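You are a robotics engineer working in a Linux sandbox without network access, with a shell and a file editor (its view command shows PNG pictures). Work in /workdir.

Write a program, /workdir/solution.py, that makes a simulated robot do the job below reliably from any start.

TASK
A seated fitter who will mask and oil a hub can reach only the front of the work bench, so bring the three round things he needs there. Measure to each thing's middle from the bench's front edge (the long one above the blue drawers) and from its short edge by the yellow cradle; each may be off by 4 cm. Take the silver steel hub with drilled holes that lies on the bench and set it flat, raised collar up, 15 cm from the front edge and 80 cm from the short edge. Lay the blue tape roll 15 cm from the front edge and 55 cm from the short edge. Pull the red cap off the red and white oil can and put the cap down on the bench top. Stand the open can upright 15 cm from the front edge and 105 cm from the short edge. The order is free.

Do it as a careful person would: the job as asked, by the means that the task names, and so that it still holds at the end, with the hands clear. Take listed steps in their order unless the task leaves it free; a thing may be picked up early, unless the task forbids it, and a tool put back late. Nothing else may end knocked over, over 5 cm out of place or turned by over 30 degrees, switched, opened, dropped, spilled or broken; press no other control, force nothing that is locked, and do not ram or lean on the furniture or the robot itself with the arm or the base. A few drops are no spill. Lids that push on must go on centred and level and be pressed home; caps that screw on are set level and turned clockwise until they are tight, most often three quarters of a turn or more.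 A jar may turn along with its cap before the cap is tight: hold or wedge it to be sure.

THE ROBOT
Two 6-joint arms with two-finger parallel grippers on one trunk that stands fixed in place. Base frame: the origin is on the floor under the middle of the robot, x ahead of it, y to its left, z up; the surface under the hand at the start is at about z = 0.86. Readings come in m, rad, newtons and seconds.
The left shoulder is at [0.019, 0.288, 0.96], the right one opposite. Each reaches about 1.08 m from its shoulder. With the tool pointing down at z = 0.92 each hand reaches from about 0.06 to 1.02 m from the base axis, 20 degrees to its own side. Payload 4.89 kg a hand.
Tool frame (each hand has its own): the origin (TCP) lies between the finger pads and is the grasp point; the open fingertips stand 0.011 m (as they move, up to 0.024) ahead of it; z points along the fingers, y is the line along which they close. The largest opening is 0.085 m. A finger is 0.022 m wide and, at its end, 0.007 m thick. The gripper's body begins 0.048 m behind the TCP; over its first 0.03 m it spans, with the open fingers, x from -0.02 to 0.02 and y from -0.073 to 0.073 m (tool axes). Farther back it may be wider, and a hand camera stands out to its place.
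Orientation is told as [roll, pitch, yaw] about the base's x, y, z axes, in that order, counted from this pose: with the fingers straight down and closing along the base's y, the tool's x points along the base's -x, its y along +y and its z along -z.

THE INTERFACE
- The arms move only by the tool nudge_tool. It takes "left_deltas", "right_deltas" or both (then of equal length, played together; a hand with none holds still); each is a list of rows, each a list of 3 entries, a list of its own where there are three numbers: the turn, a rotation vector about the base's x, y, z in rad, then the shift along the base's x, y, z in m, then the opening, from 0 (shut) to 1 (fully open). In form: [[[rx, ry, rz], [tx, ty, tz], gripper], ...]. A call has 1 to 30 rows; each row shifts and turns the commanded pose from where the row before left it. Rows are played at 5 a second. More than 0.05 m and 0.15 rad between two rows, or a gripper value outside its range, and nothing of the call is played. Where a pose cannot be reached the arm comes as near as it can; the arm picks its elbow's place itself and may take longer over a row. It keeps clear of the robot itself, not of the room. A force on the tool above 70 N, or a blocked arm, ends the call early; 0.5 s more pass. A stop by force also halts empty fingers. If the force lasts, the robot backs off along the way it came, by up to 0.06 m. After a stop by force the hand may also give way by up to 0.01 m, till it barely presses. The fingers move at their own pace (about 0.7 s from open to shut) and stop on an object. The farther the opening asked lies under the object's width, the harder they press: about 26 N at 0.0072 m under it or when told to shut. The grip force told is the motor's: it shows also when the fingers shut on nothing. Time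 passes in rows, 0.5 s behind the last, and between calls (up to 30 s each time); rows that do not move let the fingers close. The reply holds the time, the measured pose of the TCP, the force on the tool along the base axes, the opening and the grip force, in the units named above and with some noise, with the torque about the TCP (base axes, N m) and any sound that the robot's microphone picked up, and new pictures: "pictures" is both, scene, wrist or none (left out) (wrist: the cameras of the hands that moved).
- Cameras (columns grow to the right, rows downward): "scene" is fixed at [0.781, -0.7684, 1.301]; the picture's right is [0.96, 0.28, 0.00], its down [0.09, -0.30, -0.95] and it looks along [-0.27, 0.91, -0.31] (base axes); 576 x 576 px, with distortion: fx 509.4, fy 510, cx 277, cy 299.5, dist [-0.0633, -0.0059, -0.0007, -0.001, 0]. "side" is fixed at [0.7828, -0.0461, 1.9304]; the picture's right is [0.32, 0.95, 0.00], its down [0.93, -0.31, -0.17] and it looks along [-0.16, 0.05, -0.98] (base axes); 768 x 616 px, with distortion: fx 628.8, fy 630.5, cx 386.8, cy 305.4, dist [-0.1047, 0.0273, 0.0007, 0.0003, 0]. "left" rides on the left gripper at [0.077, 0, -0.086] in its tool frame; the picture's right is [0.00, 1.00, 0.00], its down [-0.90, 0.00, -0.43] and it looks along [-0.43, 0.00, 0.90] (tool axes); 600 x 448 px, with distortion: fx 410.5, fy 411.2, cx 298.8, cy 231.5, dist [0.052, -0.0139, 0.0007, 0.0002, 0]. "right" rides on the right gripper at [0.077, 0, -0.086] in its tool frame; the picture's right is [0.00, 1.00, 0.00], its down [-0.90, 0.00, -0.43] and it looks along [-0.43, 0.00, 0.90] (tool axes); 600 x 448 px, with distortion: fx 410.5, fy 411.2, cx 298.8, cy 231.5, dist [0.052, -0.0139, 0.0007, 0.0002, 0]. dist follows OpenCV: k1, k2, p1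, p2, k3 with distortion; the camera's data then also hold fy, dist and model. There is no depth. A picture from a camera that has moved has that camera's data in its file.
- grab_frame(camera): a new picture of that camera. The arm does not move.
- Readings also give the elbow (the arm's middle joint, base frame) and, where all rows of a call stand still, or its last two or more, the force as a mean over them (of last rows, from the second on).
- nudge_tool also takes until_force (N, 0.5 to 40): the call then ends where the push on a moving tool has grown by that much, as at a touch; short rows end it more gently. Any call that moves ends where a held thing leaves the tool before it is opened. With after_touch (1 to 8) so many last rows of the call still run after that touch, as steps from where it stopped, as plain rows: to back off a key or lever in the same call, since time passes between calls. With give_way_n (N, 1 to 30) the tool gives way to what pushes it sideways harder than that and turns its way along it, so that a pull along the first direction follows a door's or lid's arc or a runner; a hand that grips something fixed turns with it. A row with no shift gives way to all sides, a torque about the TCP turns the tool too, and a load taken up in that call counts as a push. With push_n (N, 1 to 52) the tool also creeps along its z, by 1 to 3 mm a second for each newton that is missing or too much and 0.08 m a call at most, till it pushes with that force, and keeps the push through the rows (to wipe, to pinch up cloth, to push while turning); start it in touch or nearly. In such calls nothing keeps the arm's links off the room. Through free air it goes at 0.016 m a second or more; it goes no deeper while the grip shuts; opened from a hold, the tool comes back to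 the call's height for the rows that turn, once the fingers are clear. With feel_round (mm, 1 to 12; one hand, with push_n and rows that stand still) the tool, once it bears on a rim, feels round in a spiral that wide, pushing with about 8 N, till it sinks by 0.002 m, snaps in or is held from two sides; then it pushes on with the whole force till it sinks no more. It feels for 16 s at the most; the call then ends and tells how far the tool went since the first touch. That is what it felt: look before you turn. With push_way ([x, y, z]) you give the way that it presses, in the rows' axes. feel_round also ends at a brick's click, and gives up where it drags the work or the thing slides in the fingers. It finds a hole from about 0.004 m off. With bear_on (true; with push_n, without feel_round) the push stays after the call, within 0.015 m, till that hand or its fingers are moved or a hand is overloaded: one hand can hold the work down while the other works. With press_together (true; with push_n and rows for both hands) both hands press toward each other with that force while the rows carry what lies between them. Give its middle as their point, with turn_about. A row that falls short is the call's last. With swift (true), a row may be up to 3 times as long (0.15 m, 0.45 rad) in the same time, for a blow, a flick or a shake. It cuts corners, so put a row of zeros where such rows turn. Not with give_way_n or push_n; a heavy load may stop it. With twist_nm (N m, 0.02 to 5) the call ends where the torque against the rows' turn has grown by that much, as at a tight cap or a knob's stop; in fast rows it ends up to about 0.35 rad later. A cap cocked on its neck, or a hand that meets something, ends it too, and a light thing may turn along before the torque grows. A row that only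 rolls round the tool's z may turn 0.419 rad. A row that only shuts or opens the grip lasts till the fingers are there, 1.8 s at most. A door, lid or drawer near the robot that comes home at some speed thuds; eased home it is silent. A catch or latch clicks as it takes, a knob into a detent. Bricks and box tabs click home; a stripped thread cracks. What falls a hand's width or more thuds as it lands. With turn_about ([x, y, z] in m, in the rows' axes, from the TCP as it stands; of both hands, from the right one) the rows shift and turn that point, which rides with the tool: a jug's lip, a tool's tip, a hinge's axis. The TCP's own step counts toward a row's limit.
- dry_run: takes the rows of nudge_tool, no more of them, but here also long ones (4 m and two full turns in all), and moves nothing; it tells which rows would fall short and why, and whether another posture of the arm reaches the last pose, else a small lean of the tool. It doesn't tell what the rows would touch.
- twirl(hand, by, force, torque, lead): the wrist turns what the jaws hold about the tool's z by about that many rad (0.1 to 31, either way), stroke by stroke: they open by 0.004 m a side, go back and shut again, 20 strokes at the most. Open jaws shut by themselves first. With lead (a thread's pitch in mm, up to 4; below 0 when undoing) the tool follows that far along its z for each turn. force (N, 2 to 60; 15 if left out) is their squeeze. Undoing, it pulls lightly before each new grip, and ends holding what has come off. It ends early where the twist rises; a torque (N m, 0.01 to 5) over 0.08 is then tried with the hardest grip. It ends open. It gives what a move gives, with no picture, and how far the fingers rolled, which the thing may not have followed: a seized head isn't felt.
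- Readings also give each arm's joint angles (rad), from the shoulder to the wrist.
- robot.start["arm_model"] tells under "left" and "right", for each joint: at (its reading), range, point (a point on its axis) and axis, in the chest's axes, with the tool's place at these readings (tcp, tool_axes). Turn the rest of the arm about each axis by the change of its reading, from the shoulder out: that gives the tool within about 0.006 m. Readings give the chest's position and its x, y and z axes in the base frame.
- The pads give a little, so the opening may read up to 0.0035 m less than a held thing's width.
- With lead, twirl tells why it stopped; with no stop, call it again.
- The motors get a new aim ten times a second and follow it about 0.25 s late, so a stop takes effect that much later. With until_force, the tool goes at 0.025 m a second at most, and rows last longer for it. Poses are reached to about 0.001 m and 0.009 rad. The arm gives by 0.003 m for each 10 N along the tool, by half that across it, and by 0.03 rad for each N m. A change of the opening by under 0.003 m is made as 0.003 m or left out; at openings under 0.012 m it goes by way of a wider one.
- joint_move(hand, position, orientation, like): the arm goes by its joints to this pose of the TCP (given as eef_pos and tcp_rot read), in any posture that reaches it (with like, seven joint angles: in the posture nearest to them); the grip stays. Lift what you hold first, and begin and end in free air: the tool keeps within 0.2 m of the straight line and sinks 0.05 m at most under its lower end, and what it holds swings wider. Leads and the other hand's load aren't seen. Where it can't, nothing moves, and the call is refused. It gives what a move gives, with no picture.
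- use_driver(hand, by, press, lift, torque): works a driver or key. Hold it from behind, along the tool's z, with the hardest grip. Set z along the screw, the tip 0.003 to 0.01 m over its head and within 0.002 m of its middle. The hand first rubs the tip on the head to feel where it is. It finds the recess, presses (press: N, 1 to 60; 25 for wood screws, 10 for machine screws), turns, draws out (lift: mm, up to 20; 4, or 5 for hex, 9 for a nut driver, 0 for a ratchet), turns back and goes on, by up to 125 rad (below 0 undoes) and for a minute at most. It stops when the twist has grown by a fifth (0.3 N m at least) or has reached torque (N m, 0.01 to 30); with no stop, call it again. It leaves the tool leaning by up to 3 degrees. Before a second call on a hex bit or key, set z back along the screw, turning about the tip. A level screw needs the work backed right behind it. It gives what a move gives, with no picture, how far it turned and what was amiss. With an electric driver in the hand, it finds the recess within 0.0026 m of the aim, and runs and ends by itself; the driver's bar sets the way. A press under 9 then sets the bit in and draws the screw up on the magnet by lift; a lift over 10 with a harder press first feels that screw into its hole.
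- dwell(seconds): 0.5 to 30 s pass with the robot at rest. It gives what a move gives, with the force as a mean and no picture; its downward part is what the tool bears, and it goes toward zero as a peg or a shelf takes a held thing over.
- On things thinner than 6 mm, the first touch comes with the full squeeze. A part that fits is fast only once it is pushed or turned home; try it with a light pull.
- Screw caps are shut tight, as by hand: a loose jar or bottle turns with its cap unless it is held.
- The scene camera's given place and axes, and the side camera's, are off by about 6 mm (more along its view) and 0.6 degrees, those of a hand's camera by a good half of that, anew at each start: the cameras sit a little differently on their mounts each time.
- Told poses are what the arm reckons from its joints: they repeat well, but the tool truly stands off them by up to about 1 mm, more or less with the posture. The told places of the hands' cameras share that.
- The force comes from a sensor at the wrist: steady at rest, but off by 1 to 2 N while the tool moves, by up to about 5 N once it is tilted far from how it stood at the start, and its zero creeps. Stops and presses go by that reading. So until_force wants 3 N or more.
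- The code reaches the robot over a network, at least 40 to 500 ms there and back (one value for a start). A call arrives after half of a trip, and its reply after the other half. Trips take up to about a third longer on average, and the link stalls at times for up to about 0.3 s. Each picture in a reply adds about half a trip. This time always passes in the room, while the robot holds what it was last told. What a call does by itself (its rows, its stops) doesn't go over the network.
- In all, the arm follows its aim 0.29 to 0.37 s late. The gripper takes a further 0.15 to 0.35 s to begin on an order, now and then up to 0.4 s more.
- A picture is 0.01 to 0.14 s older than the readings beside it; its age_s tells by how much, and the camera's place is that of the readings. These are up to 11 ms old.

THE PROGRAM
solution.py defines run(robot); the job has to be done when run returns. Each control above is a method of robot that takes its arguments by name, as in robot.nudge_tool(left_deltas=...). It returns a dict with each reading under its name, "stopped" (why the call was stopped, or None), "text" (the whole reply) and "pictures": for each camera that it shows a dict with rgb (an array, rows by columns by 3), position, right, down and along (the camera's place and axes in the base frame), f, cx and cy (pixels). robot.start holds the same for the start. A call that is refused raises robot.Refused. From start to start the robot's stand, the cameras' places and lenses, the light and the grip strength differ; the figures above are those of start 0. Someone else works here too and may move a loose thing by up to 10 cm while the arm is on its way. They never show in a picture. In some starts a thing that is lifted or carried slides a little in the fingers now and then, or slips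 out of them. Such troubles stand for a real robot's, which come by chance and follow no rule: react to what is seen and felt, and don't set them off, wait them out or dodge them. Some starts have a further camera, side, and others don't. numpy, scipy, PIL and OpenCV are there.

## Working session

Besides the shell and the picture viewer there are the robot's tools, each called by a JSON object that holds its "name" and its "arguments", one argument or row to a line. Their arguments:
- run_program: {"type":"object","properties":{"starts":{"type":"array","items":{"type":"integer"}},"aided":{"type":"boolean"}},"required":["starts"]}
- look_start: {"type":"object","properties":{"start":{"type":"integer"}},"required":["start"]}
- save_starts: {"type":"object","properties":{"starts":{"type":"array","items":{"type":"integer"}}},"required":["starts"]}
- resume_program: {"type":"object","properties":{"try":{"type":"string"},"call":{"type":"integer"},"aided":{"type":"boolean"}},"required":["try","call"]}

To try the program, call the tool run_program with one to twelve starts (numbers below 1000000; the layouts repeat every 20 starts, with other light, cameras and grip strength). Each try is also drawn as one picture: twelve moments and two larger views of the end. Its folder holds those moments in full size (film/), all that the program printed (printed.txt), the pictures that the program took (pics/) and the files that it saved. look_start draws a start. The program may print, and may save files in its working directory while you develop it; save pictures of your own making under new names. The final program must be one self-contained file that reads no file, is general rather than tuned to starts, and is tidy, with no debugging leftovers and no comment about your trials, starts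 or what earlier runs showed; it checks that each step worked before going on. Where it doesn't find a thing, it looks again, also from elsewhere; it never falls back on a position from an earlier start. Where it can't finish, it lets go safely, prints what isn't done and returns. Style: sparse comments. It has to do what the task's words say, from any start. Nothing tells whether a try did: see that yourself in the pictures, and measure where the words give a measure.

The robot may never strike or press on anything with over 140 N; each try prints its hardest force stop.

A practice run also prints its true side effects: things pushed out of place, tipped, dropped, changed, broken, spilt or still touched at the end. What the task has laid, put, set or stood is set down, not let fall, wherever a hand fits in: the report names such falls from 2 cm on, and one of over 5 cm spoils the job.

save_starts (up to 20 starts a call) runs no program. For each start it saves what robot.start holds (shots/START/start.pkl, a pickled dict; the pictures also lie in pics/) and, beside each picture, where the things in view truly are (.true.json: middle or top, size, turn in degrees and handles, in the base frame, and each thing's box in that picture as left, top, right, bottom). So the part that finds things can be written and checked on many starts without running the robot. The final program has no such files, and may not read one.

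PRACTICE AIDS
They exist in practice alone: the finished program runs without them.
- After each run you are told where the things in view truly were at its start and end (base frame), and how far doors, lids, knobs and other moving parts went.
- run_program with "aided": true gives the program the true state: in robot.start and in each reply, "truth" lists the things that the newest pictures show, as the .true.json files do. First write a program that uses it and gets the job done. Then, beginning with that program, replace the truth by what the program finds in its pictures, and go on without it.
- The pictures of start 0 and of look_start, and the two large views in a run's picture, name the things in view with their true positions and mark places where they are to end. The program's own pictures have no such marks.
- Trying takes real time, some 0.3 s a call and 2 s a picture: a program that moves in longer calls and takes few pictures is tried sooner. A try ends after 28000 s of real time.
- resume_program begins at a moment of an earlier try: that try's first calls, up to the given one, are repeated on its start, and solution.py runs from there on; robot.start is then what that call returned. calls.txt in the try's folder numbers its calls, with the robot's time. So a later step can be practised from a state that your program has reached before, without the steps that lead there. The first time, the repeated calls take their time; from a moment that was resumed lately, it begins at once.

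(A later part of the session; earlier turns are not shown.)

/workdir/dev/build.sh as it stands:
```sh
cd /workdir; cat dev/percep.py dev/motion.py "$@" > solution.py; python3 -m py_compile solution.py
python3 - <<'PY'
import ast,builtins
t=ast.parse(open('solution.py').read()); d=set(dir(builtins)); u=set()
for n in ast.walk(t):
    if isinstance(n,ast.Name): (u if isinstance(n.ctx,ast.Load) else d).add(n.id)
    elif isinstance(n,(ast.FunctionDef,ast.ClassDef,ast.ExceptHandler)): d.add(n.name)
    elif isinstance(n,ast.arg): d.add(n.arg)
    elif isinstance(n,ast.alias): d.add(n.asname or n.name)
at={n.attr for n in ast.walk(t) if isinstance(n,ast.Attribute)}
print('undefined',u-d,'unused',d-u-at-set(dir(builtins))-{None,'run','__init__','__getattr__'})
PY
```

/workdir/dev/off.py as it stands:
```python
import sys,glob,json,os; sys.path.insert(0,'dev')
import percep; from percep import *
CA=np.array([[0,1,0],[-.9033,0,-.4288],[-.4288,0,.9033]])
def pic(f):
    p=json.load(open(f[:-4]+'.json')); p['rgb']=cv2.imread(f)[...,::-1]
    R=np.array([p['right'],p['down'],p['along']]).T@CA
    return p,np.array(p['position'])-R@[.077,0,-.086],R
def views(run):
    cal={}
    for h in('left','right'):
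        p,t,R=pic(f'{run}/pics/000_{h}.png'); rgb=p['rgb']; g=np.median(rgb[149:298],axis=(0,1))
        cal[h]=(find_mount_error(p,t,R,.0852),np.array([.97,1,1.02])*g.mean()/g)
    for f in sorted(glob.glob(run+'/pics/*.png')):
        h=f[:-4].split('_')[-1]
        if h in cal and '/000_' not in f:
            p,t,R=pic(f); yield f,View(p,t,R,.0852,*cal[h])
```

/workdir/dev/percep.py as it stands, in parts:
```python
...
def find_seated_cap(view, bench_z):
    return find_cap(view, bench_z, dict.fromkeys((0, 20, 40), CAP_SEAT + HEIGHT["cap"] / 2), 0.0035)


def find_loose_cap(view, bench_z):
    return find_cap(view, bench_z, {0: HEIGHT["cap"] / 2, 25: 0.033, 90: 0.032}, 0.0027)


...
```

View /tmp/m105.png

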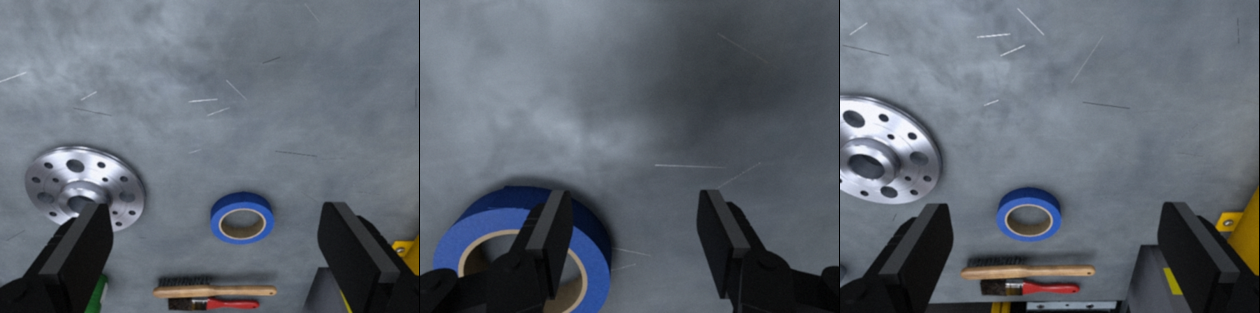

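View /workdir/runs/015_start110/film.png

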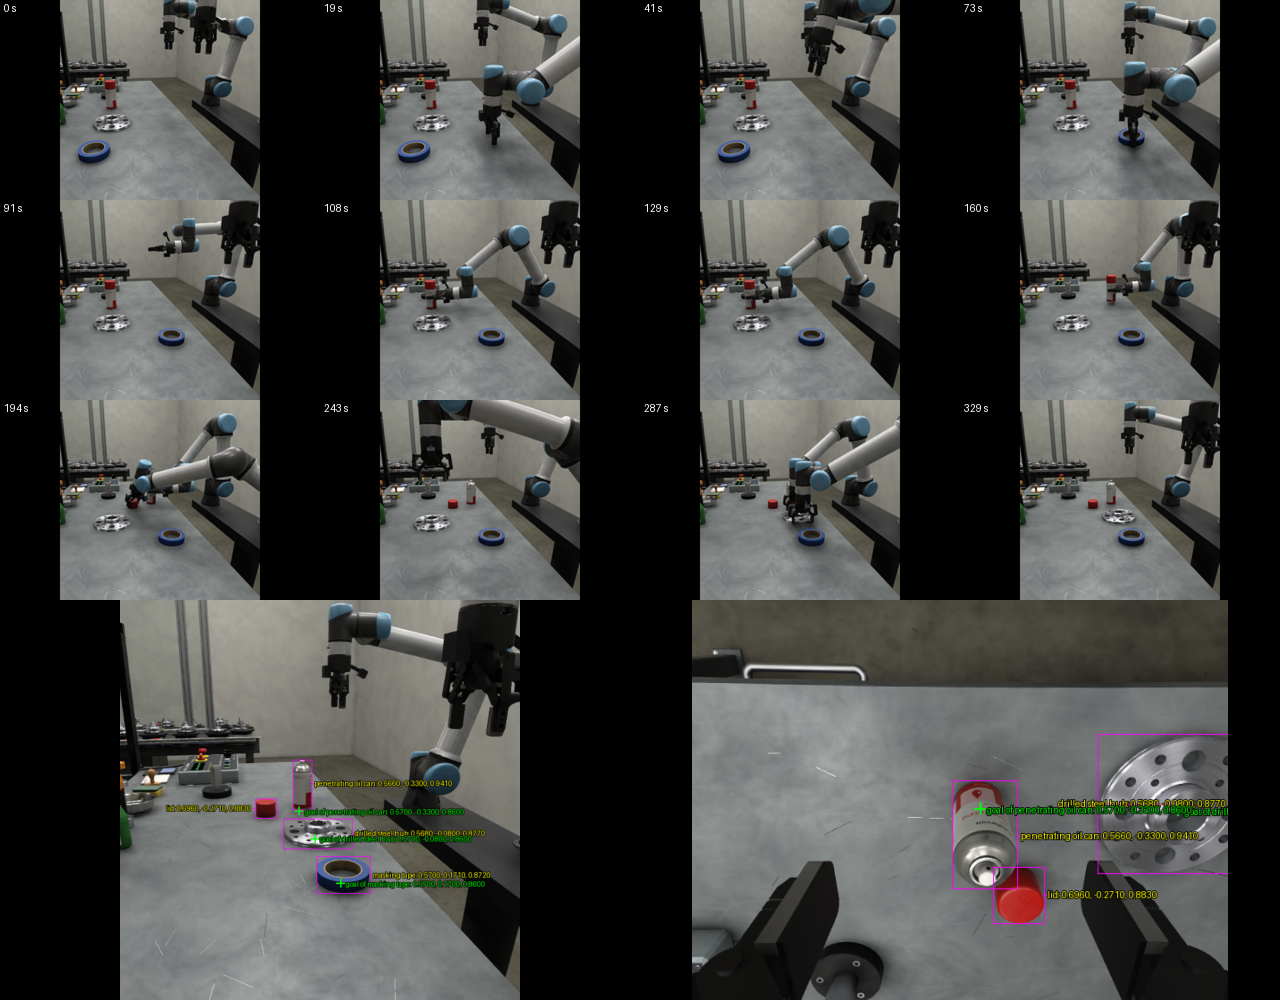

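{"name": "run_program", "arguments": {
  "starts": [2112,3113,4114,5115,6116,7117,8118,9119,51234,77777,314159,900001],
  "aided": false
}}

```text
start 2112: the program ran to its end; ended at 288 s after 135 calls; force stops 0; side effects: none; picture: runs/016_start2112/film.png
truly, at the start (base frame, m): drilled steel hub middle [0.82, 0.06, 0.877], turned -90.0 degrees; work bench top [0.84, -0.25, 0.86], turned -90.0 degrees; masking tape middle [0.88, 0.32, 0.872], turned -90.0 degrees; penetrating oil can middle [0.83, -0.18, 0.941], turned -90.0 degrees
truly, at the end (base frame, m): drilled steel hub middle [0.568, 0.013, 0.877], turned -90.0 degrees; work bench top [0.84, -0.25, 0.86], turned -90.0 degrees; masking tape middle [0.567, 0.264, 0.872], turned -92.0 degrees; penetrating oil can middle [0.565, -0.236, 0.941], turned -90.0 degrees; lid middle [0.71, -0.241, 0.883], turned -90.0 degrees
truly, parts that move: left bench drawer slides from 0 (shut) to 340 (open) mm: 0 at the start, 0 to 0 on the way, 0 at the end; small spray bottle trigger turns from 0 (shut) to 20 (open) degrees: -0 at the start, -0 to -0 on the way, -0 at the end; feeder index button slides from 0 (shut) to 4 (open) mm: -0 at the start, -0 to -0 on the way, -0 at the end
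All done.

start 3113: the program ran to its end; ended at 313 s after 143 calls; force stops 0; side effects: none; picture: runs/016_start3113/film.png
truly, at the start (base frame, m): drilled steel hub middle [0.82, -0.04, 0.877], turned -90.0 degrees; work bench top [0.84, -0.35, 0.86], turned -90.0 degrees; masking tape middle [0.88, 0.22, 0.872], turned -90.0 degrees; penetrating oil can middle [0.83, -0.28, 0.941], turned -90.0 degrees; lid middle [0.83, -0.28, 1.013], turned -90.0 degrees
truly, at the end (base frame, m): drilled steel hub middle [0.569, -0.085, 0.877], turned -90.0 degrees; work bench top [0.84, -0.35, 0.86], turned -90.0 degrees; masking tape middle [0.571, 0.165, 0.872], turned -88.0 degrees; penetrating oil can middle [0.568, -0.335, 0.941], turned -90.0 degrees; lid middle [0.696, -0.275, 0.883], turned -90.0 degrees
truly, parts that move: left bench drawer slides from 0 (shut) to 340 (open) mm: 0 at the start, 0 to 0 on the way, 0 at the end; small spray bottle trigger turns from 0 (shut) to 20 (open) degrees: -0 at the start, -0 to -0 on the way, -0 at the end
Setback: the fingers met something above the tape
All done.

start 4114: the program ran to its end; ended at 293 s after 137 calls; force stops 0; side effects: none; picture: runs/016_start4114/film.png
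truly, at the start (base frame, m): drilled steel hub middle [0.82, 0.01, 0.877], turned -90.0 degrees; work bench top [0.84, -0.3, 0.86], turned -90.0 degrees; masking tape middle [0.88, 0.27, 0.872], turned -90.0 degrees; penetrating oil can middle [0.83, -0.23, 0.941], turned -90.0 degrees; lid middle [0.83, -0.23, 1.013], turned -90.0 degrees
truly, at the end (base frame, m): drilled steel hub middle [0.568, -0.033, 0.877], turned -90.0 degrees; work bench top [0.84, -0.3, 0.86], turned -90.0 degrees; masking tape middle [0.57, 0.218, 0.872], turned -91.0 degrees; penetrating oil can middle [0.564, -0.282, 0.941], turned -90.0 degrees; lid middle [0.707, -0.262, 0.883], turned -90.0 degrees
truly, parts that move: left bench drawer slides from 0 (shut) to 340 (open) mm: 0 at the start, 0 to 0 on the way, 0 at the end; small spray bottle trigger turns from 0 (shut) to 20 (open) degrees: -0 at the start, -0 to -0 on the way, -0 at the end
All done.

start 5115: the program ran to its end; ended at 556 s after 235 calls; force stops 0; side effects: none; picture: runs/016_start5115/film.png
truly, at the start (base frame, m): drilled steel hub middle [0.82, 0.01, 0.877], turned -90.0 degrees; work bench top [0.84, -0.3, 0.86], turned -90.0 degrees; masking tape middle [0.88, 0.27, 0.872], turned -90.0 degrees; penetrating oil can middle [0.83, -0.23, 0.941], turned -90.0 degrees; lid middle [0.83, -0.23, 1.013], turned -90.0 degrees; left bench drawer middle [0.591, 0.2, 0.731], slid to 0.0 (shut 0.0, open 0.34)
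truly, at the end (base frame, m): drilled steel hub middle [0.568, -0.033, 0.877], turned -90.0 degrees; work bench top [0.84, -0.3, 0.86], turned -90.0 degrees; masking tape middle [0.57, 0.219, 0.872], turned -90.0 degrees; penetrating oil can middle [0.568, -0.282, 0.941], turned -90.0 degrees; lid middle [0.704, -0.255, 0.883], turned -87.0 degrees
truly, parts that move: left bench drawer slides from 0 (shut) to 340 (open) mm: 0 at the start, 0 to 0 on the way, 0 at the end; small spray bottle trigger turns from 0 (shut) to 20 (open) degrees: -0 at the start, -0 to -0 on the way, -0 at the end
Setback: the fingers missed the cap
Setback: the fingers missed the cap
Setback: the fingers missed the cap
Setback: the fingers missed the cap
Setback: the fingers missed the cap
Setback: the fingers missed the cap
Setback: the fingers missed the cap
Not done: cap

start 6116: the program ran to its end; ended at 356 s after 147 calls; force stops 0; side effects: none; picture: runs/016_start6116/film.png
truly, at the start (base frame, m): drilled steel hub middle [0.82, 0.01, 0.877], turned -90.0 degrees; work bench top [0.84, -0.3, 0.86], turned -90.0 degrees; masking tape middle [0.88, 0.27, 0.872], turned -90.0 degrees; penetrating oil can middle [0.83, -0.23, 0.941], turned -90.0 degrees; lid middle [0.83, -0.23, 1.013], turned -90.0 degrees
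truly, at the end (base frame, m): drilled steel hub middle [0.571, -0.035, 0.877], turned -90.0 degrees; work bench top [0.84, -0.3, 0.86], turned -90.0 degrees; masking tape middle [0.571, 0.215, 0.872], turned -90.0 degrees; penetrating oil can middle [0.57, -0.285, 0.941], turned -90.0 degrees; lid middle [0.711, -0.263, 0.883], turned -90.0 degrees
truly, parts that move: left bench drawer slides from 0 (shut) to 340 (open) mm: 0 at the start, 0 to 0 on the way, 0 at the end; small spray bottle trigger turns from 0 (shut) to 20 (open) degrees: -0 at the start, -0 to -0 on the way, -0 at the end; right bench drawer slides from 0 (shut) to 340 (open) mm: 0 at the start, 0 to 0 on the way, 0 at the end; feeder index button slides from 0 (shut) to 4 (open) mm: -0 at the start, -0 to -0 on the way, -0 at the end
The can slid down in the fingers; gripping it anew.
All done.

start 7117: the program ran to its end; ended at 327 s after 143 calls; force stops 0; side effects: none; picture: runs/016_start7117/film.png
truly, at the start (base frame, m): drilled steel hub middle [0.82, 0.01, 0.877], turned -90.0 degrees; work bench top [0.84, -0.3, 0.86], turned -90.0 degrees; masking tape middle [0.88, 0.27, 0.872], turned -90.0 degrees; penetrating oil can middle [0.83, -0.23, 0.941], turned -90.0 degrees; lid middle [0.83, -0.23, 1.013], turned -90.0 degrees
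truly, at the end (base frame, m): drilled steel hub middle [0.568, -0.032, 0.877], turned -90.0 degrees; work bench top [0.84, -0.3, 0.86], turned -90.0 degrees; masking tape middle [0.572, 0.219, 0.872], turned -85.0 degrees; penetrating oil can middle [0.568, -0.281, 0.941], turned -91.0 degrees; lid middle [0.709, -0.259, 0.883], turned -91.0 degrees
truly, parts that move: left bench drawer slides from 0 (shut) to 340 (open) mm: 0 at the start, 0 to 0 on the way, 0 at the end; small spray bottle trigger turns from 0 (shut) to 20 (open) degrees: -0 at the start, -0 to -0 on the way, -0 at the end
Setback: the tape is no longer under the hand
All done.

start 8118: the program ran to its end; ended at 281 s after 135 calls; force stops 0; side effects: none; picture: runs/016_start8118/film.png
truly, at the start (base frame, m): drilled steel hub middle [0.82, 0.01, 0.877], turned -90.0 degrees; work bench top [0.84, -0.3, 0.86], turned -90.0 degrees; masking tape middle [0.88, 0.27, 0.872], turned -90.0 degrees; penetrating oil can middle [0.83, -0.23, 0.941], turned -90.0 degrees; lid middle [0.83, -0.23, 1.013], turned -90.0 degrees
truly, at the end (base frame, m): drilled steel hub middle [0.57, -0.031, 0.877], turned -90.0 degrees; work bench top [0.84, -0.3, 0.86], turned -90.0 degrees; masking tape middle [0.57, 0.219, 0.872], turned -90.0 degrees; penetrating oil can middle [0.57, -0.282, 0.941], turned -90.0 degrees; lid middle [0.71, -0.26, 0.883], turned -90.0 degrees
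truly, parts that move: left bench drawer slides from 0 (shut) to 340 (open) mm: 0 at the start, 0 to 0 on the way, 0 at the end; small spray bottle trigger turns from 0 (shut) to 20 (open) degrees: -0 at the start, -0 to -0 on the way, -0 at the end
All done.

start 9119: the program ran to its end; ended at 348 s after 138 calls; force stops 0; side effects: none; picture: runs/016_start9119/film.png
truly, at the start (base frame, m): drilled steel hub middle [0.82, 0.01, 0.877], turned -90.0 degrees; work bench top [0.84, -0.3, 0.86], turned -90.0 degrees; masking tape middle [0.88, 0.27, 0.872], turned -90.0 degrees; penetrating oil can middle [0.83, -0.23, 0.941], turned -90.0 degrees; lid middle [0.83, -0.23, 1.013], turned -90.0 degrees
truly, at the end (base frame, m): drilled steel hub middle [0.57, -0.033, 0.877], turned -90.0 degrees; work bench top [0.84, -0.3, 0.86], turned -90.0 degrees; masking tape middle [0.571, 0.217, 0.872], turned -82.0 degrees; penetrating oil can middle [0.57, -0.284, 0.941], turned -90.0 degrees; lid middle [0.711, -0.261, 0.883], turned -90.0 degrees
truly, parts that move: left bench drawer slides from 0 (shut) to 340 (open) mm: 0 at the start, 0 to 0 on the way, 0 at the end; small spray bottle trigger turns from 0 (shut) to 20 (open) degrees: -0 at the start, -0 to -0 on the way, -0 at the end
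All done.

start 51234: the program ran to its end; ended at 290 s after 137 calls; force stops 0; side effects: none; picture: runs/016_start51234/film.png
truly, at the start (base frame, m): drilled steel hub middle [0.82, 0.01, 0.877], turned -90.0 degrees; work bench top [0.84, -0.3, 0.86], turned -90.0 degrees; masking tape middle [0.88, 0.27, 0.872], turned -90.0 degrees; penetrating oil can middle [0.83, -0.23, 0.941], turned -90.0 degrees; lid middle [0.83, -0.23, 1.013], turned -90.0 degrees
truly, at the end (base frame, m): drilled steel hub middle [0.567, -0.034, 0.877], turned -90.0 degrees; work bench top [0.84, -0.3, 0.86], turned -90.0 degrees; masking tape middle [0.57, 0.217, 0.872], turned -88.0 degrees; penetrating oil can middle [0.566, -0.284, 0.941], turned -91.0 degrees; lid middle [0.706, -0.261, 0.883], turned -90.0 degrees
truly, parts that move: left bench drawer slides from 0 (shut) to 340 (open) mm: 0 at the start, 0 to 0 on the way, 0 at the end; small spray bottle trigger turns from 0 (shut) to 20 (open) degrees: -0 at the start, -0 to -0 on the way, -0 at the end
All done.

start 77777: the program ran to its end; ended at 341 s after 135 calls; force stops 0; side effects: none; picture: runs/016_start77777/film.png
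truly, at the start (base frame, m): drilled steel hub middle [0.82, 0.01, 0.877], turned -90.0 degrees; work bench top [0.84, -0.3, 0.86], turned -90.0 degrees; masking tape middle [0.88, 0.27, 0.872], turned -90.0 degrees; penetrating oil can middle [0.83, -0.23, 0.941], turned -90.0 degrees; lid middle [0.83, -0.23, 1.013], turned -90.0 degrees; left bench drawer middle [0.591, 0.2, 0.731], slid to 0.0 (shut 0.0, open 0.34)
truly, at the end (base frame, m): drilled steel hub middle [0.569, -0.028, 0.877], turned -90.0 degrees; work bench top [0.84, -0.3, 0.86], turned -90.0 degrees; masking tape middle [0.568, 0.223, 0.872], turned -92.0 degrees; penetrating oil can middle [0.568, -0.277, 0.941], turned -90.0 degrees; lid middle [0.713, -0.27, 0.883], turned -90.0 degrees
truly, parts that move: left bench drawer slides from 0 (shut) to 340 (open) mm: 0 at the start, 0 to 0 on the way, 0 at the end; small spray bottle trigger turns from 0 (shut) to 20 (open) degrees: -0 at the start, -0 to -0 on the way, -0 at the end; feeder index button slides from 0 (shut) to 4 (open) mm: -0 at the start, -0 to -0 on the way, -0 at the end
All done.

start 314159: the program ran to its end; ended at 325 s after 135 calls; force stops 0; side effects: none; picture: runs/016_start314159/film.png
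truly, at the start (base frame, m): drilled steel hub middle [0.82, 0.01, 0.877], turned -90.0 degrees; work bench top [0.84, -0.3, 0.86], turned -90.0 degrees; masking tape middle [0.88, 0.27, 0.872], turned -90.0 degrees; penetrating oil can middle [0.83, -0.23, 0.941], turned -90.0 degrees; lid middle [0.83, -0.23, 1.013], turned -90.0 degrees
truly, at the end (base frame, m): drilled steel hub middle [0.57, -0.037, 0.877], turned -90.0 degrees; work bench top [0.84, -0.3, 0.86], turned -90.0 degrees; masking tape middle [0.571, 0.214, 0.872], turned -90.0 degrees; penetrating oil can middle [0.569, -0.285, 0.941], turned -90.0 degrees; lid middle [0.711, -0.264, 0.883], turned -90.0 degrees
truly, parts that move: left bench drawer slides from 0 (shut) to 340 (open) mm: 0 at the start, 0 to 0 on the way, 0 at the end; small spray bottle trigger turns from 0 (shut) to 20 (open) degrees: -0 at the start, -0 to -0 on the way, -0 at the end; right bench drawer slides from 0 (shut) to 340 (open) mm: 0 at the start, 0 to 0 on the way, 0 at the end; feeder index button slides from 0 (shut) to 4 (open) mm: -0 at the start, -0 to -0 on the way, -0 at the end
All done.

start 900001: the program ran to its end; ended at 358 s after 145 calls; force stops 0; side effects: none; picture: runs/016_start900001/film.png
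truly, at the start (base frame, m): drilled steel hub middle [0.82, -0.04, 0.877], turned -90.0 degrees; work bench top [0.84, -0.35, 0.86], turned -90.0 degrees; masking tape middle [0.88, 0.22, 0.872], turned -90.0 degrees; penetrating oil can middle [0.83, -0.28, 0.941], turned -90.0 degrees; lid middle [0.83, -0.28, 1.013], turned -90.0 degrees
truly, at the end (base frame, m): drilled steel hub middle [0.568, -0.082, 0.877], turned -90.0 degrees; work bench top [0.84, -0.35, 0.86], turned -90.0 degrees; masking tape middle [0.568, 0.17, 0.872], turned -89.0 degrees; penetrating oil can middle [0.567, -0.332, 0.941], turned -90.0 degrees; lid middle [0.697, -0.274, 0.883], turned -90.0 degrees
truly, parts that move: left bench drawer slides from 0 (shut) to 340 (open) mm: 0 at the start, 0 to 0 on the way, 0 at the end; small spray bottle trigger turns from 0 (shut) to 20 (open) degrees: -0 at the start, -0 to -0 on the way, -0 at the end; right bench drawer slides from 0 (shut) to 340 (open) mm: 0 at the start, 0 to 0 on the way, 0 at the end
The can slid down in the fingers; gripping it anew.
All done.
```

View /workdir/runs/016_start5115/film.png

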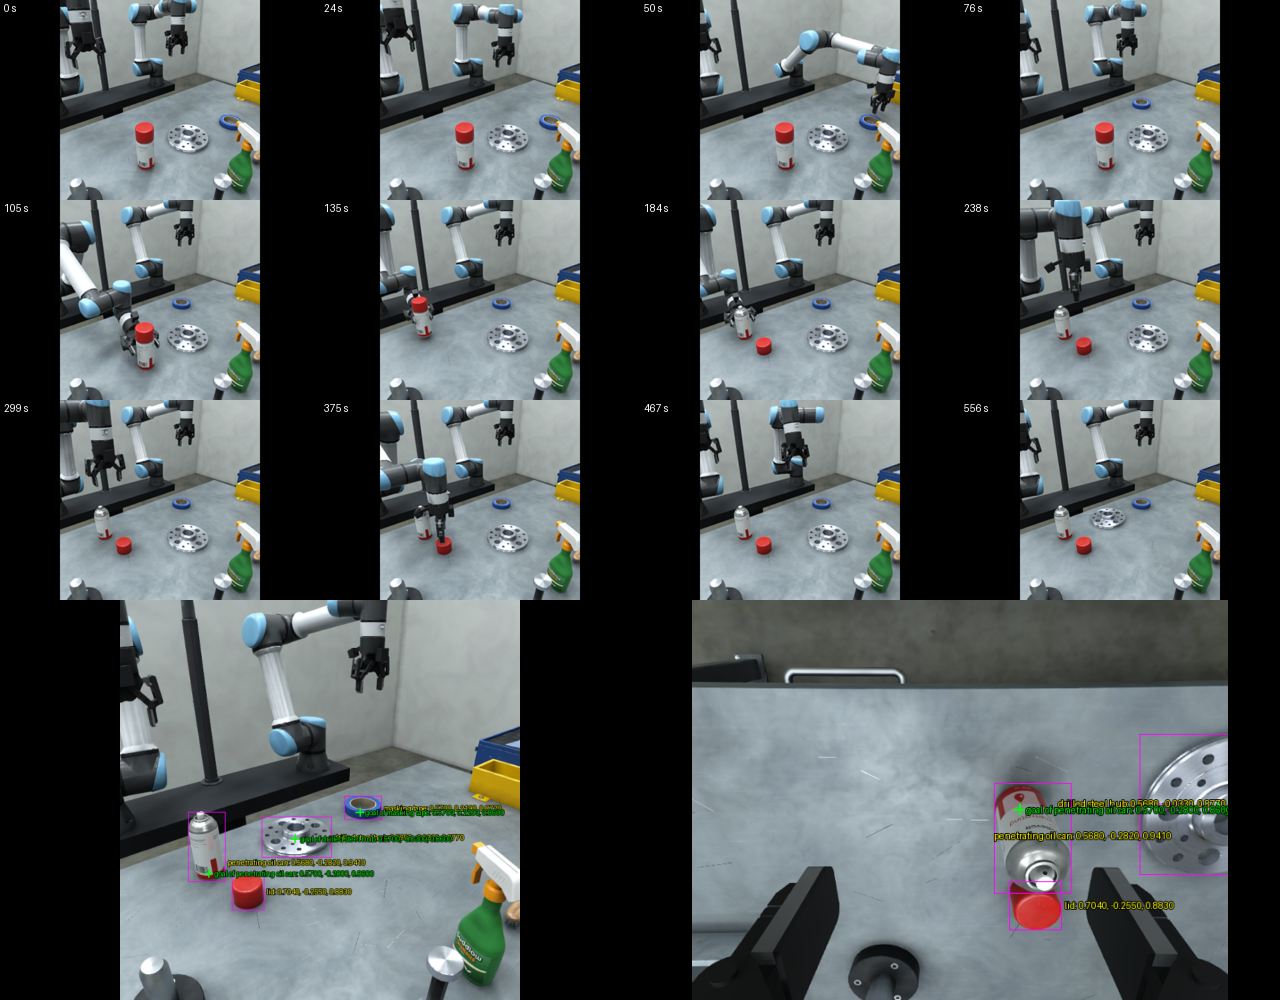

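```bash
cd /workdir && cp solution.py dev/solution_v1_clean.py && for f in runs/0*/log.txt; do grep -H "shut_on<pull_cap\|set_down<pull_cap" $f | sed 's/.*runs.//' | awk '{print $1, $3, $(NF>12?12:NF)}' | tr '\n' ' '; echo; done | grep -v '^$' | cut -c1-230 | tail -45; sh dev/build.sh dev/logwrap.py
```

```text
007_start15/log.txt:77 feel<set_down<pull_cap row 007_start15/log.txt:78 feel<set_down<pull_cap row 
007_start25/log.txt:145 feel<set_down<pull_cap row 007_start25/log.txt:146 feel<set_down<pull_cap row 
007_start4/log.txt:77 feel<set_down<pull_cap row 007_start4/log.txt:78 feel<set_down<pull_cap row 
008_start0/log.txt:68 set_opening<shut_on<pull_cap o0.0656/25 008_start0/log.txt:74 feel<set_down<pull_cap stopped 008_start0/log.txt:75 feel<set_down<pull_cap stopped 
008_start25/log.txt:68 set_opening<shut_on<pull_cap o0.0653/21 008_start25/log.txt:74 feel<set_down<pull_cap stopped 008_start25/log.txt:75 feel<set_down<pull_cap stopped 
009_start10/log.txt:78 set_opening<shut_on<pull_cap o0.0648/28 
009_start11/log.txt:68 set_opening<shut_on<pull_cap o0.0652/27 009_start11/log.txt:74 feel<set_down<pull_cap stopped 009_start11/log.txt:75 feel<set_down<pull_cap stopped 
009_start12/log.txt:68 set_opening<shut_on<pull_cap o0.0657/43 
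009_start13/log.txt:81 set_opening<shut_on<pull_cap o0.0652/36 009_start13/log.txt:87 feel<set_down<pull_cap stopped 009_start13/log.txt:88 feel<set_down<pull_cap stopped 
009_start14/log.txt:68 set_opening<shut_on<pull_cap o0.0653/35 009_start14/log.txt:74 feel<set_down<pull_cap stopped 009_start14/log.txt:75 feel<set_down<pull_cap stopped 
009_start16/log.txt:68 set_opening<shut_on<pull_cap o0.0653/22 009_start16/log.txt:74 feel<set_down<pull_cap stopped 009_start16/log.txt:75 feel<set_down<pull_cap stopped 
009_start3/log.txt:68 set_opening<shut_on<pull_cap o0.0656/34 009_start3/log.txt:74 feel<set_down<pull_cap stopped 009_start3/log.txt:75 feel<set_down<pull_cap stopped 
009_start6/log.txt:68 set_opening<shut_on<pull_cap o0.0657/44 009_start6/log.txt:74 feel<set_down<pull_cap stopped 009_start6/log.txt:75 feel<set_down<pull_cap stopped 
009_start8/log.txt:68 set_opening<shut_on<pull_cap o0.0653/38 009_start8/log.txt:74 feel<set_down<pull_cap stopped 009_start8/log.txt:75 feel<set_down<pull_cap stopped 
010_start10/log.txt:66 set_opening<shut_on<pull_cap o0.0652/29 
010_start12/log.txt:52 set_opening<shut_on<pull_cap o0.0657/44 
010_start17/log.txt:50 set_opening<shut_on<pull_cap o0.0653/44 
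010_start18/log.txt:50 set_opening<shut_on<pull_cap o0.0653/40 
010_start19/log.txt:50 set_opening<shut_on<pull_cap o0.0652/19 
010_start5/log.txt:50 set_opening<shut_on<pull_cap o0.0653/33 010_start5/log.txt:89 set_opening<shut_on<pull_cap o0.0653/32 010_start5/log.txt:95 feel<set_down<pull_cap stopped 010_start5/log.txt:96 feel<set_down<pull_cap stopped 
010_start7/log.txt:50 set_opening<shut_on<pull_cap o0.0649/38 
010_start9/log.txt:52 set_opening<shut_on<pull_cap o0.0652/38 
011_start17/log.txt:49 set_opening<shut_on<pull_cap o0.0653/43 
011_start18/log.txt:49 set_opening<shut_on<pull_cap o0.0653/40 
011_start21/log.txt:49 set_opening<shut_on<pull_cap o0.0648/32 
011_start22/log.txt:49 set_opening<shut_on<pull_cap o0.0651/32 
011_start5/log.txt:49 set_opening<shut_on<pull_cap o0.0653/32 
011_start9/log.txt:68 set_opening<shut_on<pull_cap o0.0652/38 
012_start17/log.txt:49 set_opening<shut_on<pull_cap o0.0653/43 012_start17/log.txt:86 set_opening<shut_on<pull_cap o0.0664/43 012_start17/log.txt:89 feel<set_down<pull_cap stopped 012_start17/log.txt:90 feel<set_down<pull_cap stop
012_start9/log.txt:63 set_opening<shut_on<pull_cap o0.0652/37 012_start9/log.txt:100 set_opening<shut_on<pull_cap o0.0652/37 012_start9/log.txt:103 feel<set_down<pull_cap stopped 012_start9/log.txt:104 feel<set_down<pull_cap stopp
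013_start20/log.txt:148 set_opening<shut_on<pull_cap o0.0655/40 013_start20/log.txt:151 feel<set_down<pull_cap stopped 013_start20/log.txt:152 feel<set_down<pull_cap stopped 
013_start21/log.txt:142 set_opening<shut_on<pull_cap o0.0648/32 013_start21/log.txt:145 feel<set_down<pull_cap stopped 013_start21/log.txt:146 feel<set_down<pull_cap stopped 
013_start22/log.txt:142 set_opening<shut_on<pull_cap o0.0651/32 013_start22/log.txt:145 feel<set_down<pull_cap stopped 013_start22/log.txt:146 feel<set_down<pull_cap stopped 
013_start23/log.txt:143 set_opening<shut_on<pull_cap o0.0656/28 013_start23/log.txt:146 feel<set_down<pull_cap stopped 013_start23/log.txt:147 feel<set_down<pull_cap stopped 
013_start24/log.txt:142 set_opening<shut_on<pull_cap o0.0649/44 013_start24/log.txt:145 feel<set_down<pull_cap stopped 013_start24/log.txt:146 feel<set_down<pull_cap stopped 
013_start26/log.txt:140 set_opening<shut_on<pull_cap o0.0656/41 013_start26/log.txt:143 feel<set_down<pull_cap stopped 013_start26/log.txt:144 feel<set_down<pull_cap stopped 
013_start27/log.txt:139 set_opening<shut_on<pull_cap o0.0648/22 013_start27/log.txt:142 feel<set_down<pull_cap stopped 013_start27/log.txt:143 feel<set_down<pull_cap stopped 
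013_start28/log.txt:145 set_opening<shut_on<pull_cap o0.0652/36 013_start28/log.txt:148 feel<set_down<pull_cap stopped 013_start28/log.txt:149 feel<set_down<pull_cap stopped 
014_start29/log.txt:85 set_opening<shut_on<pull_cap o0.0651/26 014_start29/log.txt:88 feel<set_down<pull_cap stopped 014_start29/log.txt:89 feel<set_down<pull_cap stopped 
014_start30/log.txt:85 set_opening<shut_on<pull_cap o0.0648/30 014_start30/log.txt:88 feel<set_down<pull_cap stopped 014_start30/log.txt:89 feel<set_down<pull_cap stopped 
undefined set() unused {'_'}
```

{"name": "run_program", "arguments": {
  "starts": [5115,3113],
  "aided": true
}}

```text
start 5115: the program ran to its end; ended at 299 s after 135 calls; force stops 0; side effects: none; picture: runs/017_start5115/film.png
truly, at the start (base frame, m): drilled steel hub middle [0.82, 0.01, 0.877], turned -90.0 degrees; work bench top [0.84, -0.3, 0.86], turned -90.0 degrees; masking tape middle [0.88, 0.27, 0.872], turned -90.0 degrees; penetrating oil can middle [0.83, -0.23, 0.941], turned -90.0 degrees; lid middle [0.83, -0.23, 1.013], turned -90.0 degrees; left bench drawer middle [0.591, 0.2, 0.731], slid to 0.0 (shut 0.0, open 0.34)
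truly, at the end (base frame, m): drilled steel hub middle [0.57, -0.031, 0.877], turned -90.0 degrees; work bench top [0.84, -0.3, 0.86], turned -90.0 degrees; masking tape middle [0.572, 0.219, 0.872], turned -90.0 degrees; penetrating oil can middle [0.569, -0.282, 0.941], turned -91.0 degrees; lid middle [0.71, -0.259, 0.883], turned -90.0 degrees
truly, parts that move: left bench drawer slides from 0 (shut) to 340 (open) mm: 0 at the start, 0 to 0 on the way, 0 at the end; small spray bottle trigger turns from 0 (shut) to 20 (open) degrees: -0 at the start, -0 to -0 on the way, -0 at the end
All done.

start 3113: the program ran to its end; ended at 315 s after 151 calls; force stops 0; side effects: none; picture: runs/017_start3113/film.png
truly, at the start (base frame, m): drilled steel hub middle [0.82, -0.04, 0.877], turned -90.0 degrees; work bench top [0.84, -0.35, 0.86], turned -90.0 degrees; masking tape middle [0.88, 0.22, 0.872], turned -90.0 degrees; penetrating oil can middle [0.83, -0.28, 0.941], turned -90.0 degrees; lid middle [0.83, -0.28, 1.013], turned -90.0 degrees
truly, at the end (base frame, m): drilled steel hub middle [0.569, -0.085, 0.877], turned -90.0 degrees; work bench top [0.84, -0.35, 0.86], turned -90.0 degrees; masking tape middle [0.571, 0.167, 0.872], turned -90.0 degrees; penetrating oil can middle [0.569, -0.336, 0.941], turned -90.0 degrees; lid middle [0.73, -0.335, 0.883], turned 7.0 degrees
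truly, parts that move: left bench drawer slides from 0 (shut) to 340 (open) mm: 0 at the start, 0 to 0 on the way, 0 at the end; small spray bottle trigger turns from 0 (shut) to 20 (open) degrees: -0 at the start, -0 to -0 on the way, -0 at the end; feeder index button slides from 0 (shut) to 4 (open) mm: -0 at the start, -0 to -0 on the way, -0 at the end
Setback: the cap slipped or met something
All done.
```

```bash
cd /workdir && cp dev/solution_v1_clean.py solution.py && head -16 runs/016_start5115/calls.txt | tr '\n' ';'; echo; head -30 runs/016_start3113/calls.txt | tr '\n' ';'; echo; python3 - <<'PY'
exec(open('dev/off.py').read())
for run in sorted(glob.glob('runs/01[567]_*')):
    fs=[f for f in sorted(glob.glob(run+'/pics/*_left.png')) if '/000_' not in f]
    # first search look of the left hand is taken 0.29 above the believed bench
    zs=[pic(f)[1][2] for f in fs[1:3]]
    print(run, np.round(zs[0]-0.29,4), np.round(zs[1],4))
PY
grep -h "touch_bench" runs/017_start5115/log.txt runs/017_start3113/log.txt | cut -c1-230
```

```text
1 1.8 s nudge_tool;2 5.5 s nudge_tool;3 5.7 s grab_frame;4 5.9 s grab_frame;5 11.2 s nudge_tool;6 13.4 s nudge_tool;7 17.7 s nudge_tool;8 19.1 s nudge_tool;9 22.0 s nudge_tool;10 24.2 s nudge_tool;11 26.6 s nudge_tool;12 28.6 s nudge_tool;13 28.8 s grab_frame;14 31.6 s nudge_tool;15 31.8 s grab_frame;16 36.6 s nudge_tool;
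1 1.7 s nudge_tool;2 6.5 s nudge_tool;3 6.5 s grab_frame;4 6.7 s grab_frame;5 12.4 s nudge_tool;6 14.5 s nudge_tool;7 18.8 s nudge_tool;8 20.1 s nudge_tool;9 23.0 s nudge_tool;10 25.1 s nudge_tool;11 27.6 s nudge_tool;12 29.4 s nudge_tool;13 29.5 s grab_frame;14 32.2 s nudge_tool;15 32.3 s grab_frame;16 36.0 s nudge_tool;17 38.5 s nudge_tool;18 38.6 s grab_frame;19 41.6 s nudge_tool;20 50.0 s nudge_tool;21 50.1 s grab_frame;22 53.1 s nudge_tool;23 54.4 s nudge_tool;24 55.6 s nudge_tool;25 57.7 s nudge_tool;26 61.5 s nudge_tool;27 64.2 s nudge_tool;28 64.3 s grab_frame;29 66.7 s nudge_tool;30 74.8 s nudge_tool;
runs/015_start100 0.8601 1.1499
runs/015_start101 0.8609 0.9392
runs/015_start102 0.8603 0.9386
runs/015_start103 0.8593 1.1508
runs/015_start104 0.8604 0.9382
runs/015_start105 0.8596 0.9382
runs/015_start106 0.8597 1.1513
runs/015_start107 0.8598 0.9378
runs/015_start108 0.8599 0.9382
runs/015_start109 0.8607 1.1506
runs/015_start110 0.8607 0.938
runs/015_start111 0.8597 0.9376
runs/016_start2112 0.8604 1.1507
runs/016_start3113 0.8602 0.9393
runs/016_start314159 0.8604 0.9387
runs/016_start4114 0.8606 0.9391
runs/016_start5115 0.8606 0.9382
runs/016_start51234 0.8598 0.9378
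runs/016_start6116 0.8604 0.9382
runs/016_start7117 0.8607 0.9394
runs/016_start77777 0.8607 0.9394
runs/016_start8118 0.8596 0.9378
runs/016_start900001 0.8593 0.9378
runs/016_start9119 0.8603 0.9385
runs/017_start3113 0.8602 0.9388
runs/017_start5115 0.8603 0.939
5 10.7 travel<touch_bench<measure_bench  l [0.571 0.2187 1.1197] F[0.1 0.0 0.3] o0.0851/0 
6 12.9 travel<touch_bench<measure_bench  l [0.5707 0.2188 0.92] F[0.0 0.0 0.0] o0.0851/0 
7 17.2 feel<touch_bench<measure_bench  l [0.5711 0.2187 0.8708] F[-0.3 -0.3 1.8] o0.0851/0 stopped in row 18 (left hand): the force on the tool changed by as much as was asked; the commanded pose now lies on the
8 18.6 feel<touch_bench<measure_bench  l [0.5711 0.2187 0.8708] F[0.2 -0.2 1.4] o0.0851/0 stopped in row 4 (left hand): the force on the tool changed by as much as was asked; the commanded pose now lies on the 
5 11.9 travel<touch_bench<measure_bench  l [0.57 0.1649 1.1196] F[-0.5 0.4 0.2] o0.0851/0 
6 14.1 travel<touch_bench<measure_bench  l [0.5703 0.1649 0.9204] F[-0.1 -0.1 0.8] o0.0851/0 
7 18.3 feel<touch_bench<measure_bench  l [0.5705 0.1646 0.8711] F[-0.2 -0.4 1.2] o0.0851/0 stopped in row 18 (left hand): the force on the tool changed by as much as was asked; the commanded pose now lies on the
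8 19.7 feel<touch_bench<measure_bench  l [0.5703 0.1646 0.8711] F[-0.1 -0.1 0.4] o0.0851/0 stopped in row 4 (left hand): the force on the tool changed by as much as was asked; the commanded pose now lies on the 
```

```bash
cd /workdir && sed -n 310,334p dev/motion.py; for f in runs/013_*/log.txt runs/014*/log.txt; do grep -h "feel<touch_bench" $f | awk '{print $5,$6,$7,$8,$9,$10}' | tr '\n' '|'; echo; done
```

```text
        lean = next((a for a in (0, 8, 16, 24) if arm.stretch(position + 0.05 * UP, a) < MAX_STRETCH - 0.01), 30)
        if name != "cap":
            return tool_axes(yaw, lean)
        return max(tools_across(self.cap_axis, yaw, lean, range(-135, 136, 15)),
                   key=lambda tool: min(self.hand_room(position, tool), 0.03))

    def reach_down(self, arm, name, aside=0.0):
        """Hover until the picture agrees with the aim, then feel down to the height of the grip."""
        for _ in range(6):
            xy = self.place[name]
            offset = aside * heading(arm.facing(xy) + 90)
            self.travel(arm, self.above(xy + offset, GRIP_HEIGHT[name] + 0.05),
                        self.choose_tool(arm, name, xy + offset), until_force=8)
            seen = self.detect(name, arm.look())
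            if seen is None:
                raise Setback(f"the {name} is no longer under the hand")
            self.place[name] = seen
            if norm(seen - xy) < 0.006:
                self.feel_down(arm, name, self.above(seen + offset, GRIP_HEIGHT[name]))
                return
        raise Setback(f"the {name} does not keep its place")

    def feel_down(self, arm, name, target):
        if arm.feel(target, 5) and arm.position[2] > target[2] + 0.004:
            raise Setback(f"the fingers met something above the {name}")
[0.5727 0.2657 0.8709] F[-0.8 0.0 1.8]|[0.5726 0.2658 0.8709] F[-0.1 -0.2 1.2]|[0.5723 0.2658 0.8712] F[0.5 0.1 1.6]|[0.5722 0.2658 0.8712] F[0.6 0.3 1.5]|
[0.5705 0.1664 0.8705] F[0.2 0.1 1.1]|[0.5704 0.1664 0.8705] F[-0.3 0.3 1.1]|[0.5705 0.1666 0.8706] F[-0.3 -0.8 0.9]|[0.5703 0.1666 0.8706] F[-0.2 -0.2 0.7]|
[0.5694 0.2186 0.8709] F[-0.1 -0.2 1.6]|[0.5693 0.2185 0.8709] F[0.4 -0.2 1.1]|[0.5686 0.2166 0.8708] F[-0.4 0.1 1.5]|[0.5685 0.2166 0.8708] F[0.1 0.2 1.2]|
[0.5734 0.2648 0.8704] F[0.1 0.0 1.2]|[0.5732 0.2648 0.8704] F[-0.1 0.4 0.5]|[0.5724 0.2657 0.8704] F[0.3 0.1 0.7]|[0.5723 0.2656 0.8704] F[0.3 0.5 0.4]|
[0.5704 0.1683 0.8709] F[0.4 -0.4 0.9]|[0.5702 0.1683 0.8709] F[-0.8 -0.5 1.5]|[0.5706 0.167 0.871] F[-0.3 -0.3 1.2]|[0.5698 0.1676 0.8709] F[-0.1 0.1 0.9]|
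[0.5723 0.267 0.872] F[-0.2 0.2 2.7]|[0.5722 0.267 0.872] F[-0.2 1.0 3.1]|[0.5714 0.2679 0.8719] F[-0.7 1.2 2.0]|[0.5713 0.2678 0.8719] F[-0.6 1.7 2.4]|
[0.5707 0.1684 0.8705] F[-0.8 -0.8 1.2]|[0.5705 0.1685 0.8705] F[-1.0 -0.3 0.8]|[0.5705 0.1678 0.8704] F[-1.0 -0.3 0.3]|[0.5704 0.1678 0.8704] F[-0.5 -0.1 -0.1]|
[0.5677 0.2147 0.8713] F[0.1 -0.1 1.2]|[0.5676 0.2146 0.8713] F[-0.4 -0.3 1.0]|[0.5677 0.214 0.8712] F[0.0 -0.9 1.8]|[0.5677 0.2142 0.8712] F[0.5 -0.6 1.5]|
[0.5697 0.2672 0.8715] F[-0.5 0.1 1.9]|[0.5696 0.2672 0.8715] F[0.3 0.7 1.0]|
[0.5708 0.1665 0.8718] F[0.0 -0.3 1.2]|[0.5707 0.1665 0.8718] F[-0.1 -0.1 1.0]|
```

```bash
cd /workdir && sed -n 60,112p runs/016_start5115/calls.txt | tr '\n' ';'; echo; python3 - <<'PY'
exec(open('dev/off.py').read())
for f,v in list(views('runs/016_start5115'))[11:24]:
    p,t,R=pic(f)
    print(f[-13:], np.round(t,4), 'seated',find_seated_cap(v,.8606), 'loose',find_loose_cap(v,.8606))
PY
ls runs/016_start5115/film
```

```text
60 139.4 s nudge_tool;61 140.7 s nudge_tool;62 145.9 s nudge_tool;63 146.1 s grab_frame;64 147.8 s nudge_tool;65 149.1 s nudge_tool;66 149.2 s grab_frame;67 153.7 s nudge_tool;68 154.8 s dwell;69 156.7 s nudge_tool;70 158.9 s nudge_tool;71 164.1 s nudge_tool;72 168.2 s nudge_tool;73 170.2 s nudge_tool;74 171.5 s nudge_tool;75 173.7 s nudge_tool;76 179.1 s nudge_tool;77 180.6 s nudge_tool;78 181.9 s nudge_tool;79 183.7 s nudge_tool;80 186.3 s nudge_tool;81 188.6 s nudge_tool;82 190.4 s nudge_tool;83 195.2 s joint_move;84 197.2 s nudge_tool;85 198.8 s nudge_tool;86 199.0 s grab_frame;87 201.7 s nudge_tool;88 201.8 s grab_frame;89 205.3 s nudge_tool;90 213.2 s nudge_tool;91 213.4 s grab_frame;92 217.6 s nudge_tool;93 220.4 s nudge_tool;94 221.8 s nudge_tool;95 223.3 s nudge_tool;96 225.4 s nudge_tool;97 226.6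 s nudge_tool;98 228.8 s nudge_tool;99 232.0 s nudge_tool;100 234.4 s nudge_tool;101 234.6 s grab_frame;102 238.0 s nudge_tool;103 245.9 s nudge_tool;104 246.1 s grab_frame;105 250.4 s nudge_tool;106 252.9 s nudge_tool;107 254.3 s nudge_tool;108 255.8 s nudge_tool;109 257.6 s nudge_tool;110 258.8 s nudge_tool;111 261.1 s nudge_tool;112 264.3 s nudge_tool;
061_right.png [ 0.767  -0.2187  0.9427] seated (array([ 0.82474231, -0.22862496]), array([0., 0., 1.])) loose (None, array([0., 0., 1.]))
/084_left.png [ 0.5406 -0.2417  1.1206] seated (array([ 0.56674349, -0.28037071]), array([0., 0., 1.])) loose (None, array([0., 0., 1.]))
/087_left.png [ 0.5678 -0.2802  1.0702] seated (array([ 0.56738784, -0.28064208]), array([0., 0., 1.])) loose (None, array([0., 0., 1.]))
112_right.png [ 0.4298 -0.2825  1.15  ] seated (None, array([0., 0., 1.])) loose (None, array([0., 0., 1.]))
114_right.png [ 0.6374 -0.2577  1.1486] seated (None, array([0., 0., 1.])) loose (array([ 0.70405191, -0.25530469]), array([0., 0., 1.]))
118_right.png [ 0.7049 -0.2547  0.9433] seated (None, array([0., 0., 1.])) loose (array([ 0.70501715, -0.25906923]), array([0., 0., 1.]))
129_right.png [ 0.6353 -0.2582  1.1491] seated (None, array([0., 0., 1.])) loose (array([ 0.70356643, -0.25488555]), array([0., 0., 1.]))
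133_right.png [ 0.7046 -0.2543  0.9426] seated (None, array([0., 0., 1.])) loose (array([ 0.70438418, -0.25860316]), array([0., 0., 1.]))
145_right.png [ 0.6346 -0.258   1.1489] seated (None, array([0., 0., 1.])) loose (array([ 0.70252137, -0.25452275]), array([0., 0., 1.]))
148_right.png [ 0.7023 -0.2542  0.9429] seated (None, array([0., 0., 1.])) loose (array([ 0.70343158, -0.25827783]), array([0., 0., 1.]))
160_right.png [ 0.6336 -0.2569  1.1495] seated (None, array([0., 0., 1.])) loose (array([ 0.70220283, -0.25406555]), array([0., 0., 1.]))
163_right.png [ 0.7022 -0.2539  0.943 ] seated (None, array([0., 0., 1.])) loose (array([ 0.70291174, -0.25814377]), array([0., 0., 1.]))
175_right.png [ 0.6327 -0.258   1.1498] seated (None, array([0., 0., 1.])) loose (array([ 0.70178017, -0.25404587]), array([0., 0., 1.]))
00_0s.png
01_24s.png
02_50s.png
03_76s.png
04_105s.png
05_135s.png
06_184s.png
07_238s.png
08_299s.png
09_375s.png
10_467s.png
11_556s.png
```

```bash
cd /workdir && cat > solution.py <<'PY'
def run(robot):
    print(robot.start["text"])
    print([t for t in robot.start.get("truth",[]) if t["name"]=="lid"])
    for c in ("left","right","scene"):
        r=robot.grab_frame(camera=c)
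    print([t for t in r.get("truth",[]) if t["name"]=="lid"])
PY
```

```text
(no output)
```

{"name": "resume_program", "arguments": {
  "try": "016_start5115",
  "call": 72,
  "aided": true
}}

```text
start 5115: the program ran to its end; ended at 169 s after 3 calls; force stops 0; side effects: lubricant is still touched; lubricant/cap is still touched; picture: runs/018_start5115/film.png
truly, at the start (base frame, m): drilled steel hub middle [0.82, 0.01, 0.877], turned -90.0 degrees; work bench top [0.84, -0.3, 0.86], turned -90.0 degrees; masking tape middle [0.88, 0.27, 0.872], turned -90.0 degrees; penetrating oil can middle [0.83, -0.23, 0.941], turned -90.0 degrees; lid middle [0.83, -0.23, 1.013], turned -90.0 degrees; left bench drawer middle [0.591, 0.2, 0.731], slid to 0.0 (shut 0.0, open 0.34)
truly, at the end (base frame, m): drilled steel hub middle [0.82, 0.01, 0.877], turned -90.0 degrees; work bench top [0.84, -0.3, 0.86], turned -90.0 degrees; masking tape middle [0.57, 0.219, 0.872], turned -90.0 degrees; penetrating oil can middle [0.568, -0.282, 0.941], turned -90.0 degrees; lid middle [0.707, -0.257, 0.883], turned -88.0 degrees; bore plug gauge middle [1.11, -0.18, 0.93], turned -90.0 degrees; bolt middle [1.13, -0.31, 0.883], turned -2.0 degrees; bolt middle [1.13, -0.34, 0.883], turned 0.0 degrees; steel parts dish middle [1.13, -0.34, 0.881], turned -90.0 degrees; bolt middle [1.13, -0.37, 0.883], turned 2.0 degrees; small spray bottle trigger middle [1.061, -0.03, 1.04], turned to -0.0 degrees (shut 0.0, open 20.0); small spray bottle middle [1.09, -0.04, 0.972], turned -20.0 degrees
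truly, parts that move: left bench drawer slides from 0 (shut) to 340 (open) mm: 0 at the start, 0 to 0 on the way, 0 at the end; small spray bottle trigger turns from 0 (shut) to 20 (open) degrees: -0 at the start, -0 to -0 on the way, -0 at the end
time: 168.2
left_eef_pos: [0.7074, -0.2577, 0.8827]
left_tcp_rot: [0.0, -0.441, -0.949]
left_ft_force: [-0.6, 2.5, 4.1]
left_moment: [-0.26, 0.03, -0.05]
left_opening: 0.0568
left_finger_force: 40.4
left_joint angles: [0.63, 1.016, 0.0, 0.876, 2.313, 1.436, -0.29]
left_elbow: [0.348, 0.2021, 1.1838]
right_eef_pos: [0.574, -0.2825, 0.9439]
right_tcp_rot: [0.03, 1.487, 3.004]
right_ft_force: [1.7, -2.3, -1.2]
right_moment: [0.07, 0.32, 0.29]
right_opening: 0.0648
right_finger_force: 42.7
right_joint angles: [0.152, 0.176, 0.0, 2.325, 0.843, -1.888, 0.024]
right_elbow: [0.1329, -0.4019, 1.3781]
left joints allow a turn about the tool's z of: [2.618, -3.316]
chest position: [-0.0, 0.0001, 0.9601]
chest axes: [[1.0, 0.0, 0.0], [0.0, 1.0, 0.0], [0.0, 0.0, 1.0]]
[{'name': 'lid', 'centre': [0.707, -0.257, 0.883], 'size': [0.066, 0.066, 0.046], 'yaw': -88.0, 'tilt': 0, 'foot_top_z': [0.86, 0.906]}]
[{'name': 'lid', 'centre': [0.707, -0.257, 0.883], 'size': [0.066, 0.066, 0.046], 'yaw': -88.0, 'tilt': 0, 'foot_top_z': [0.86, 0.906]}]
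```

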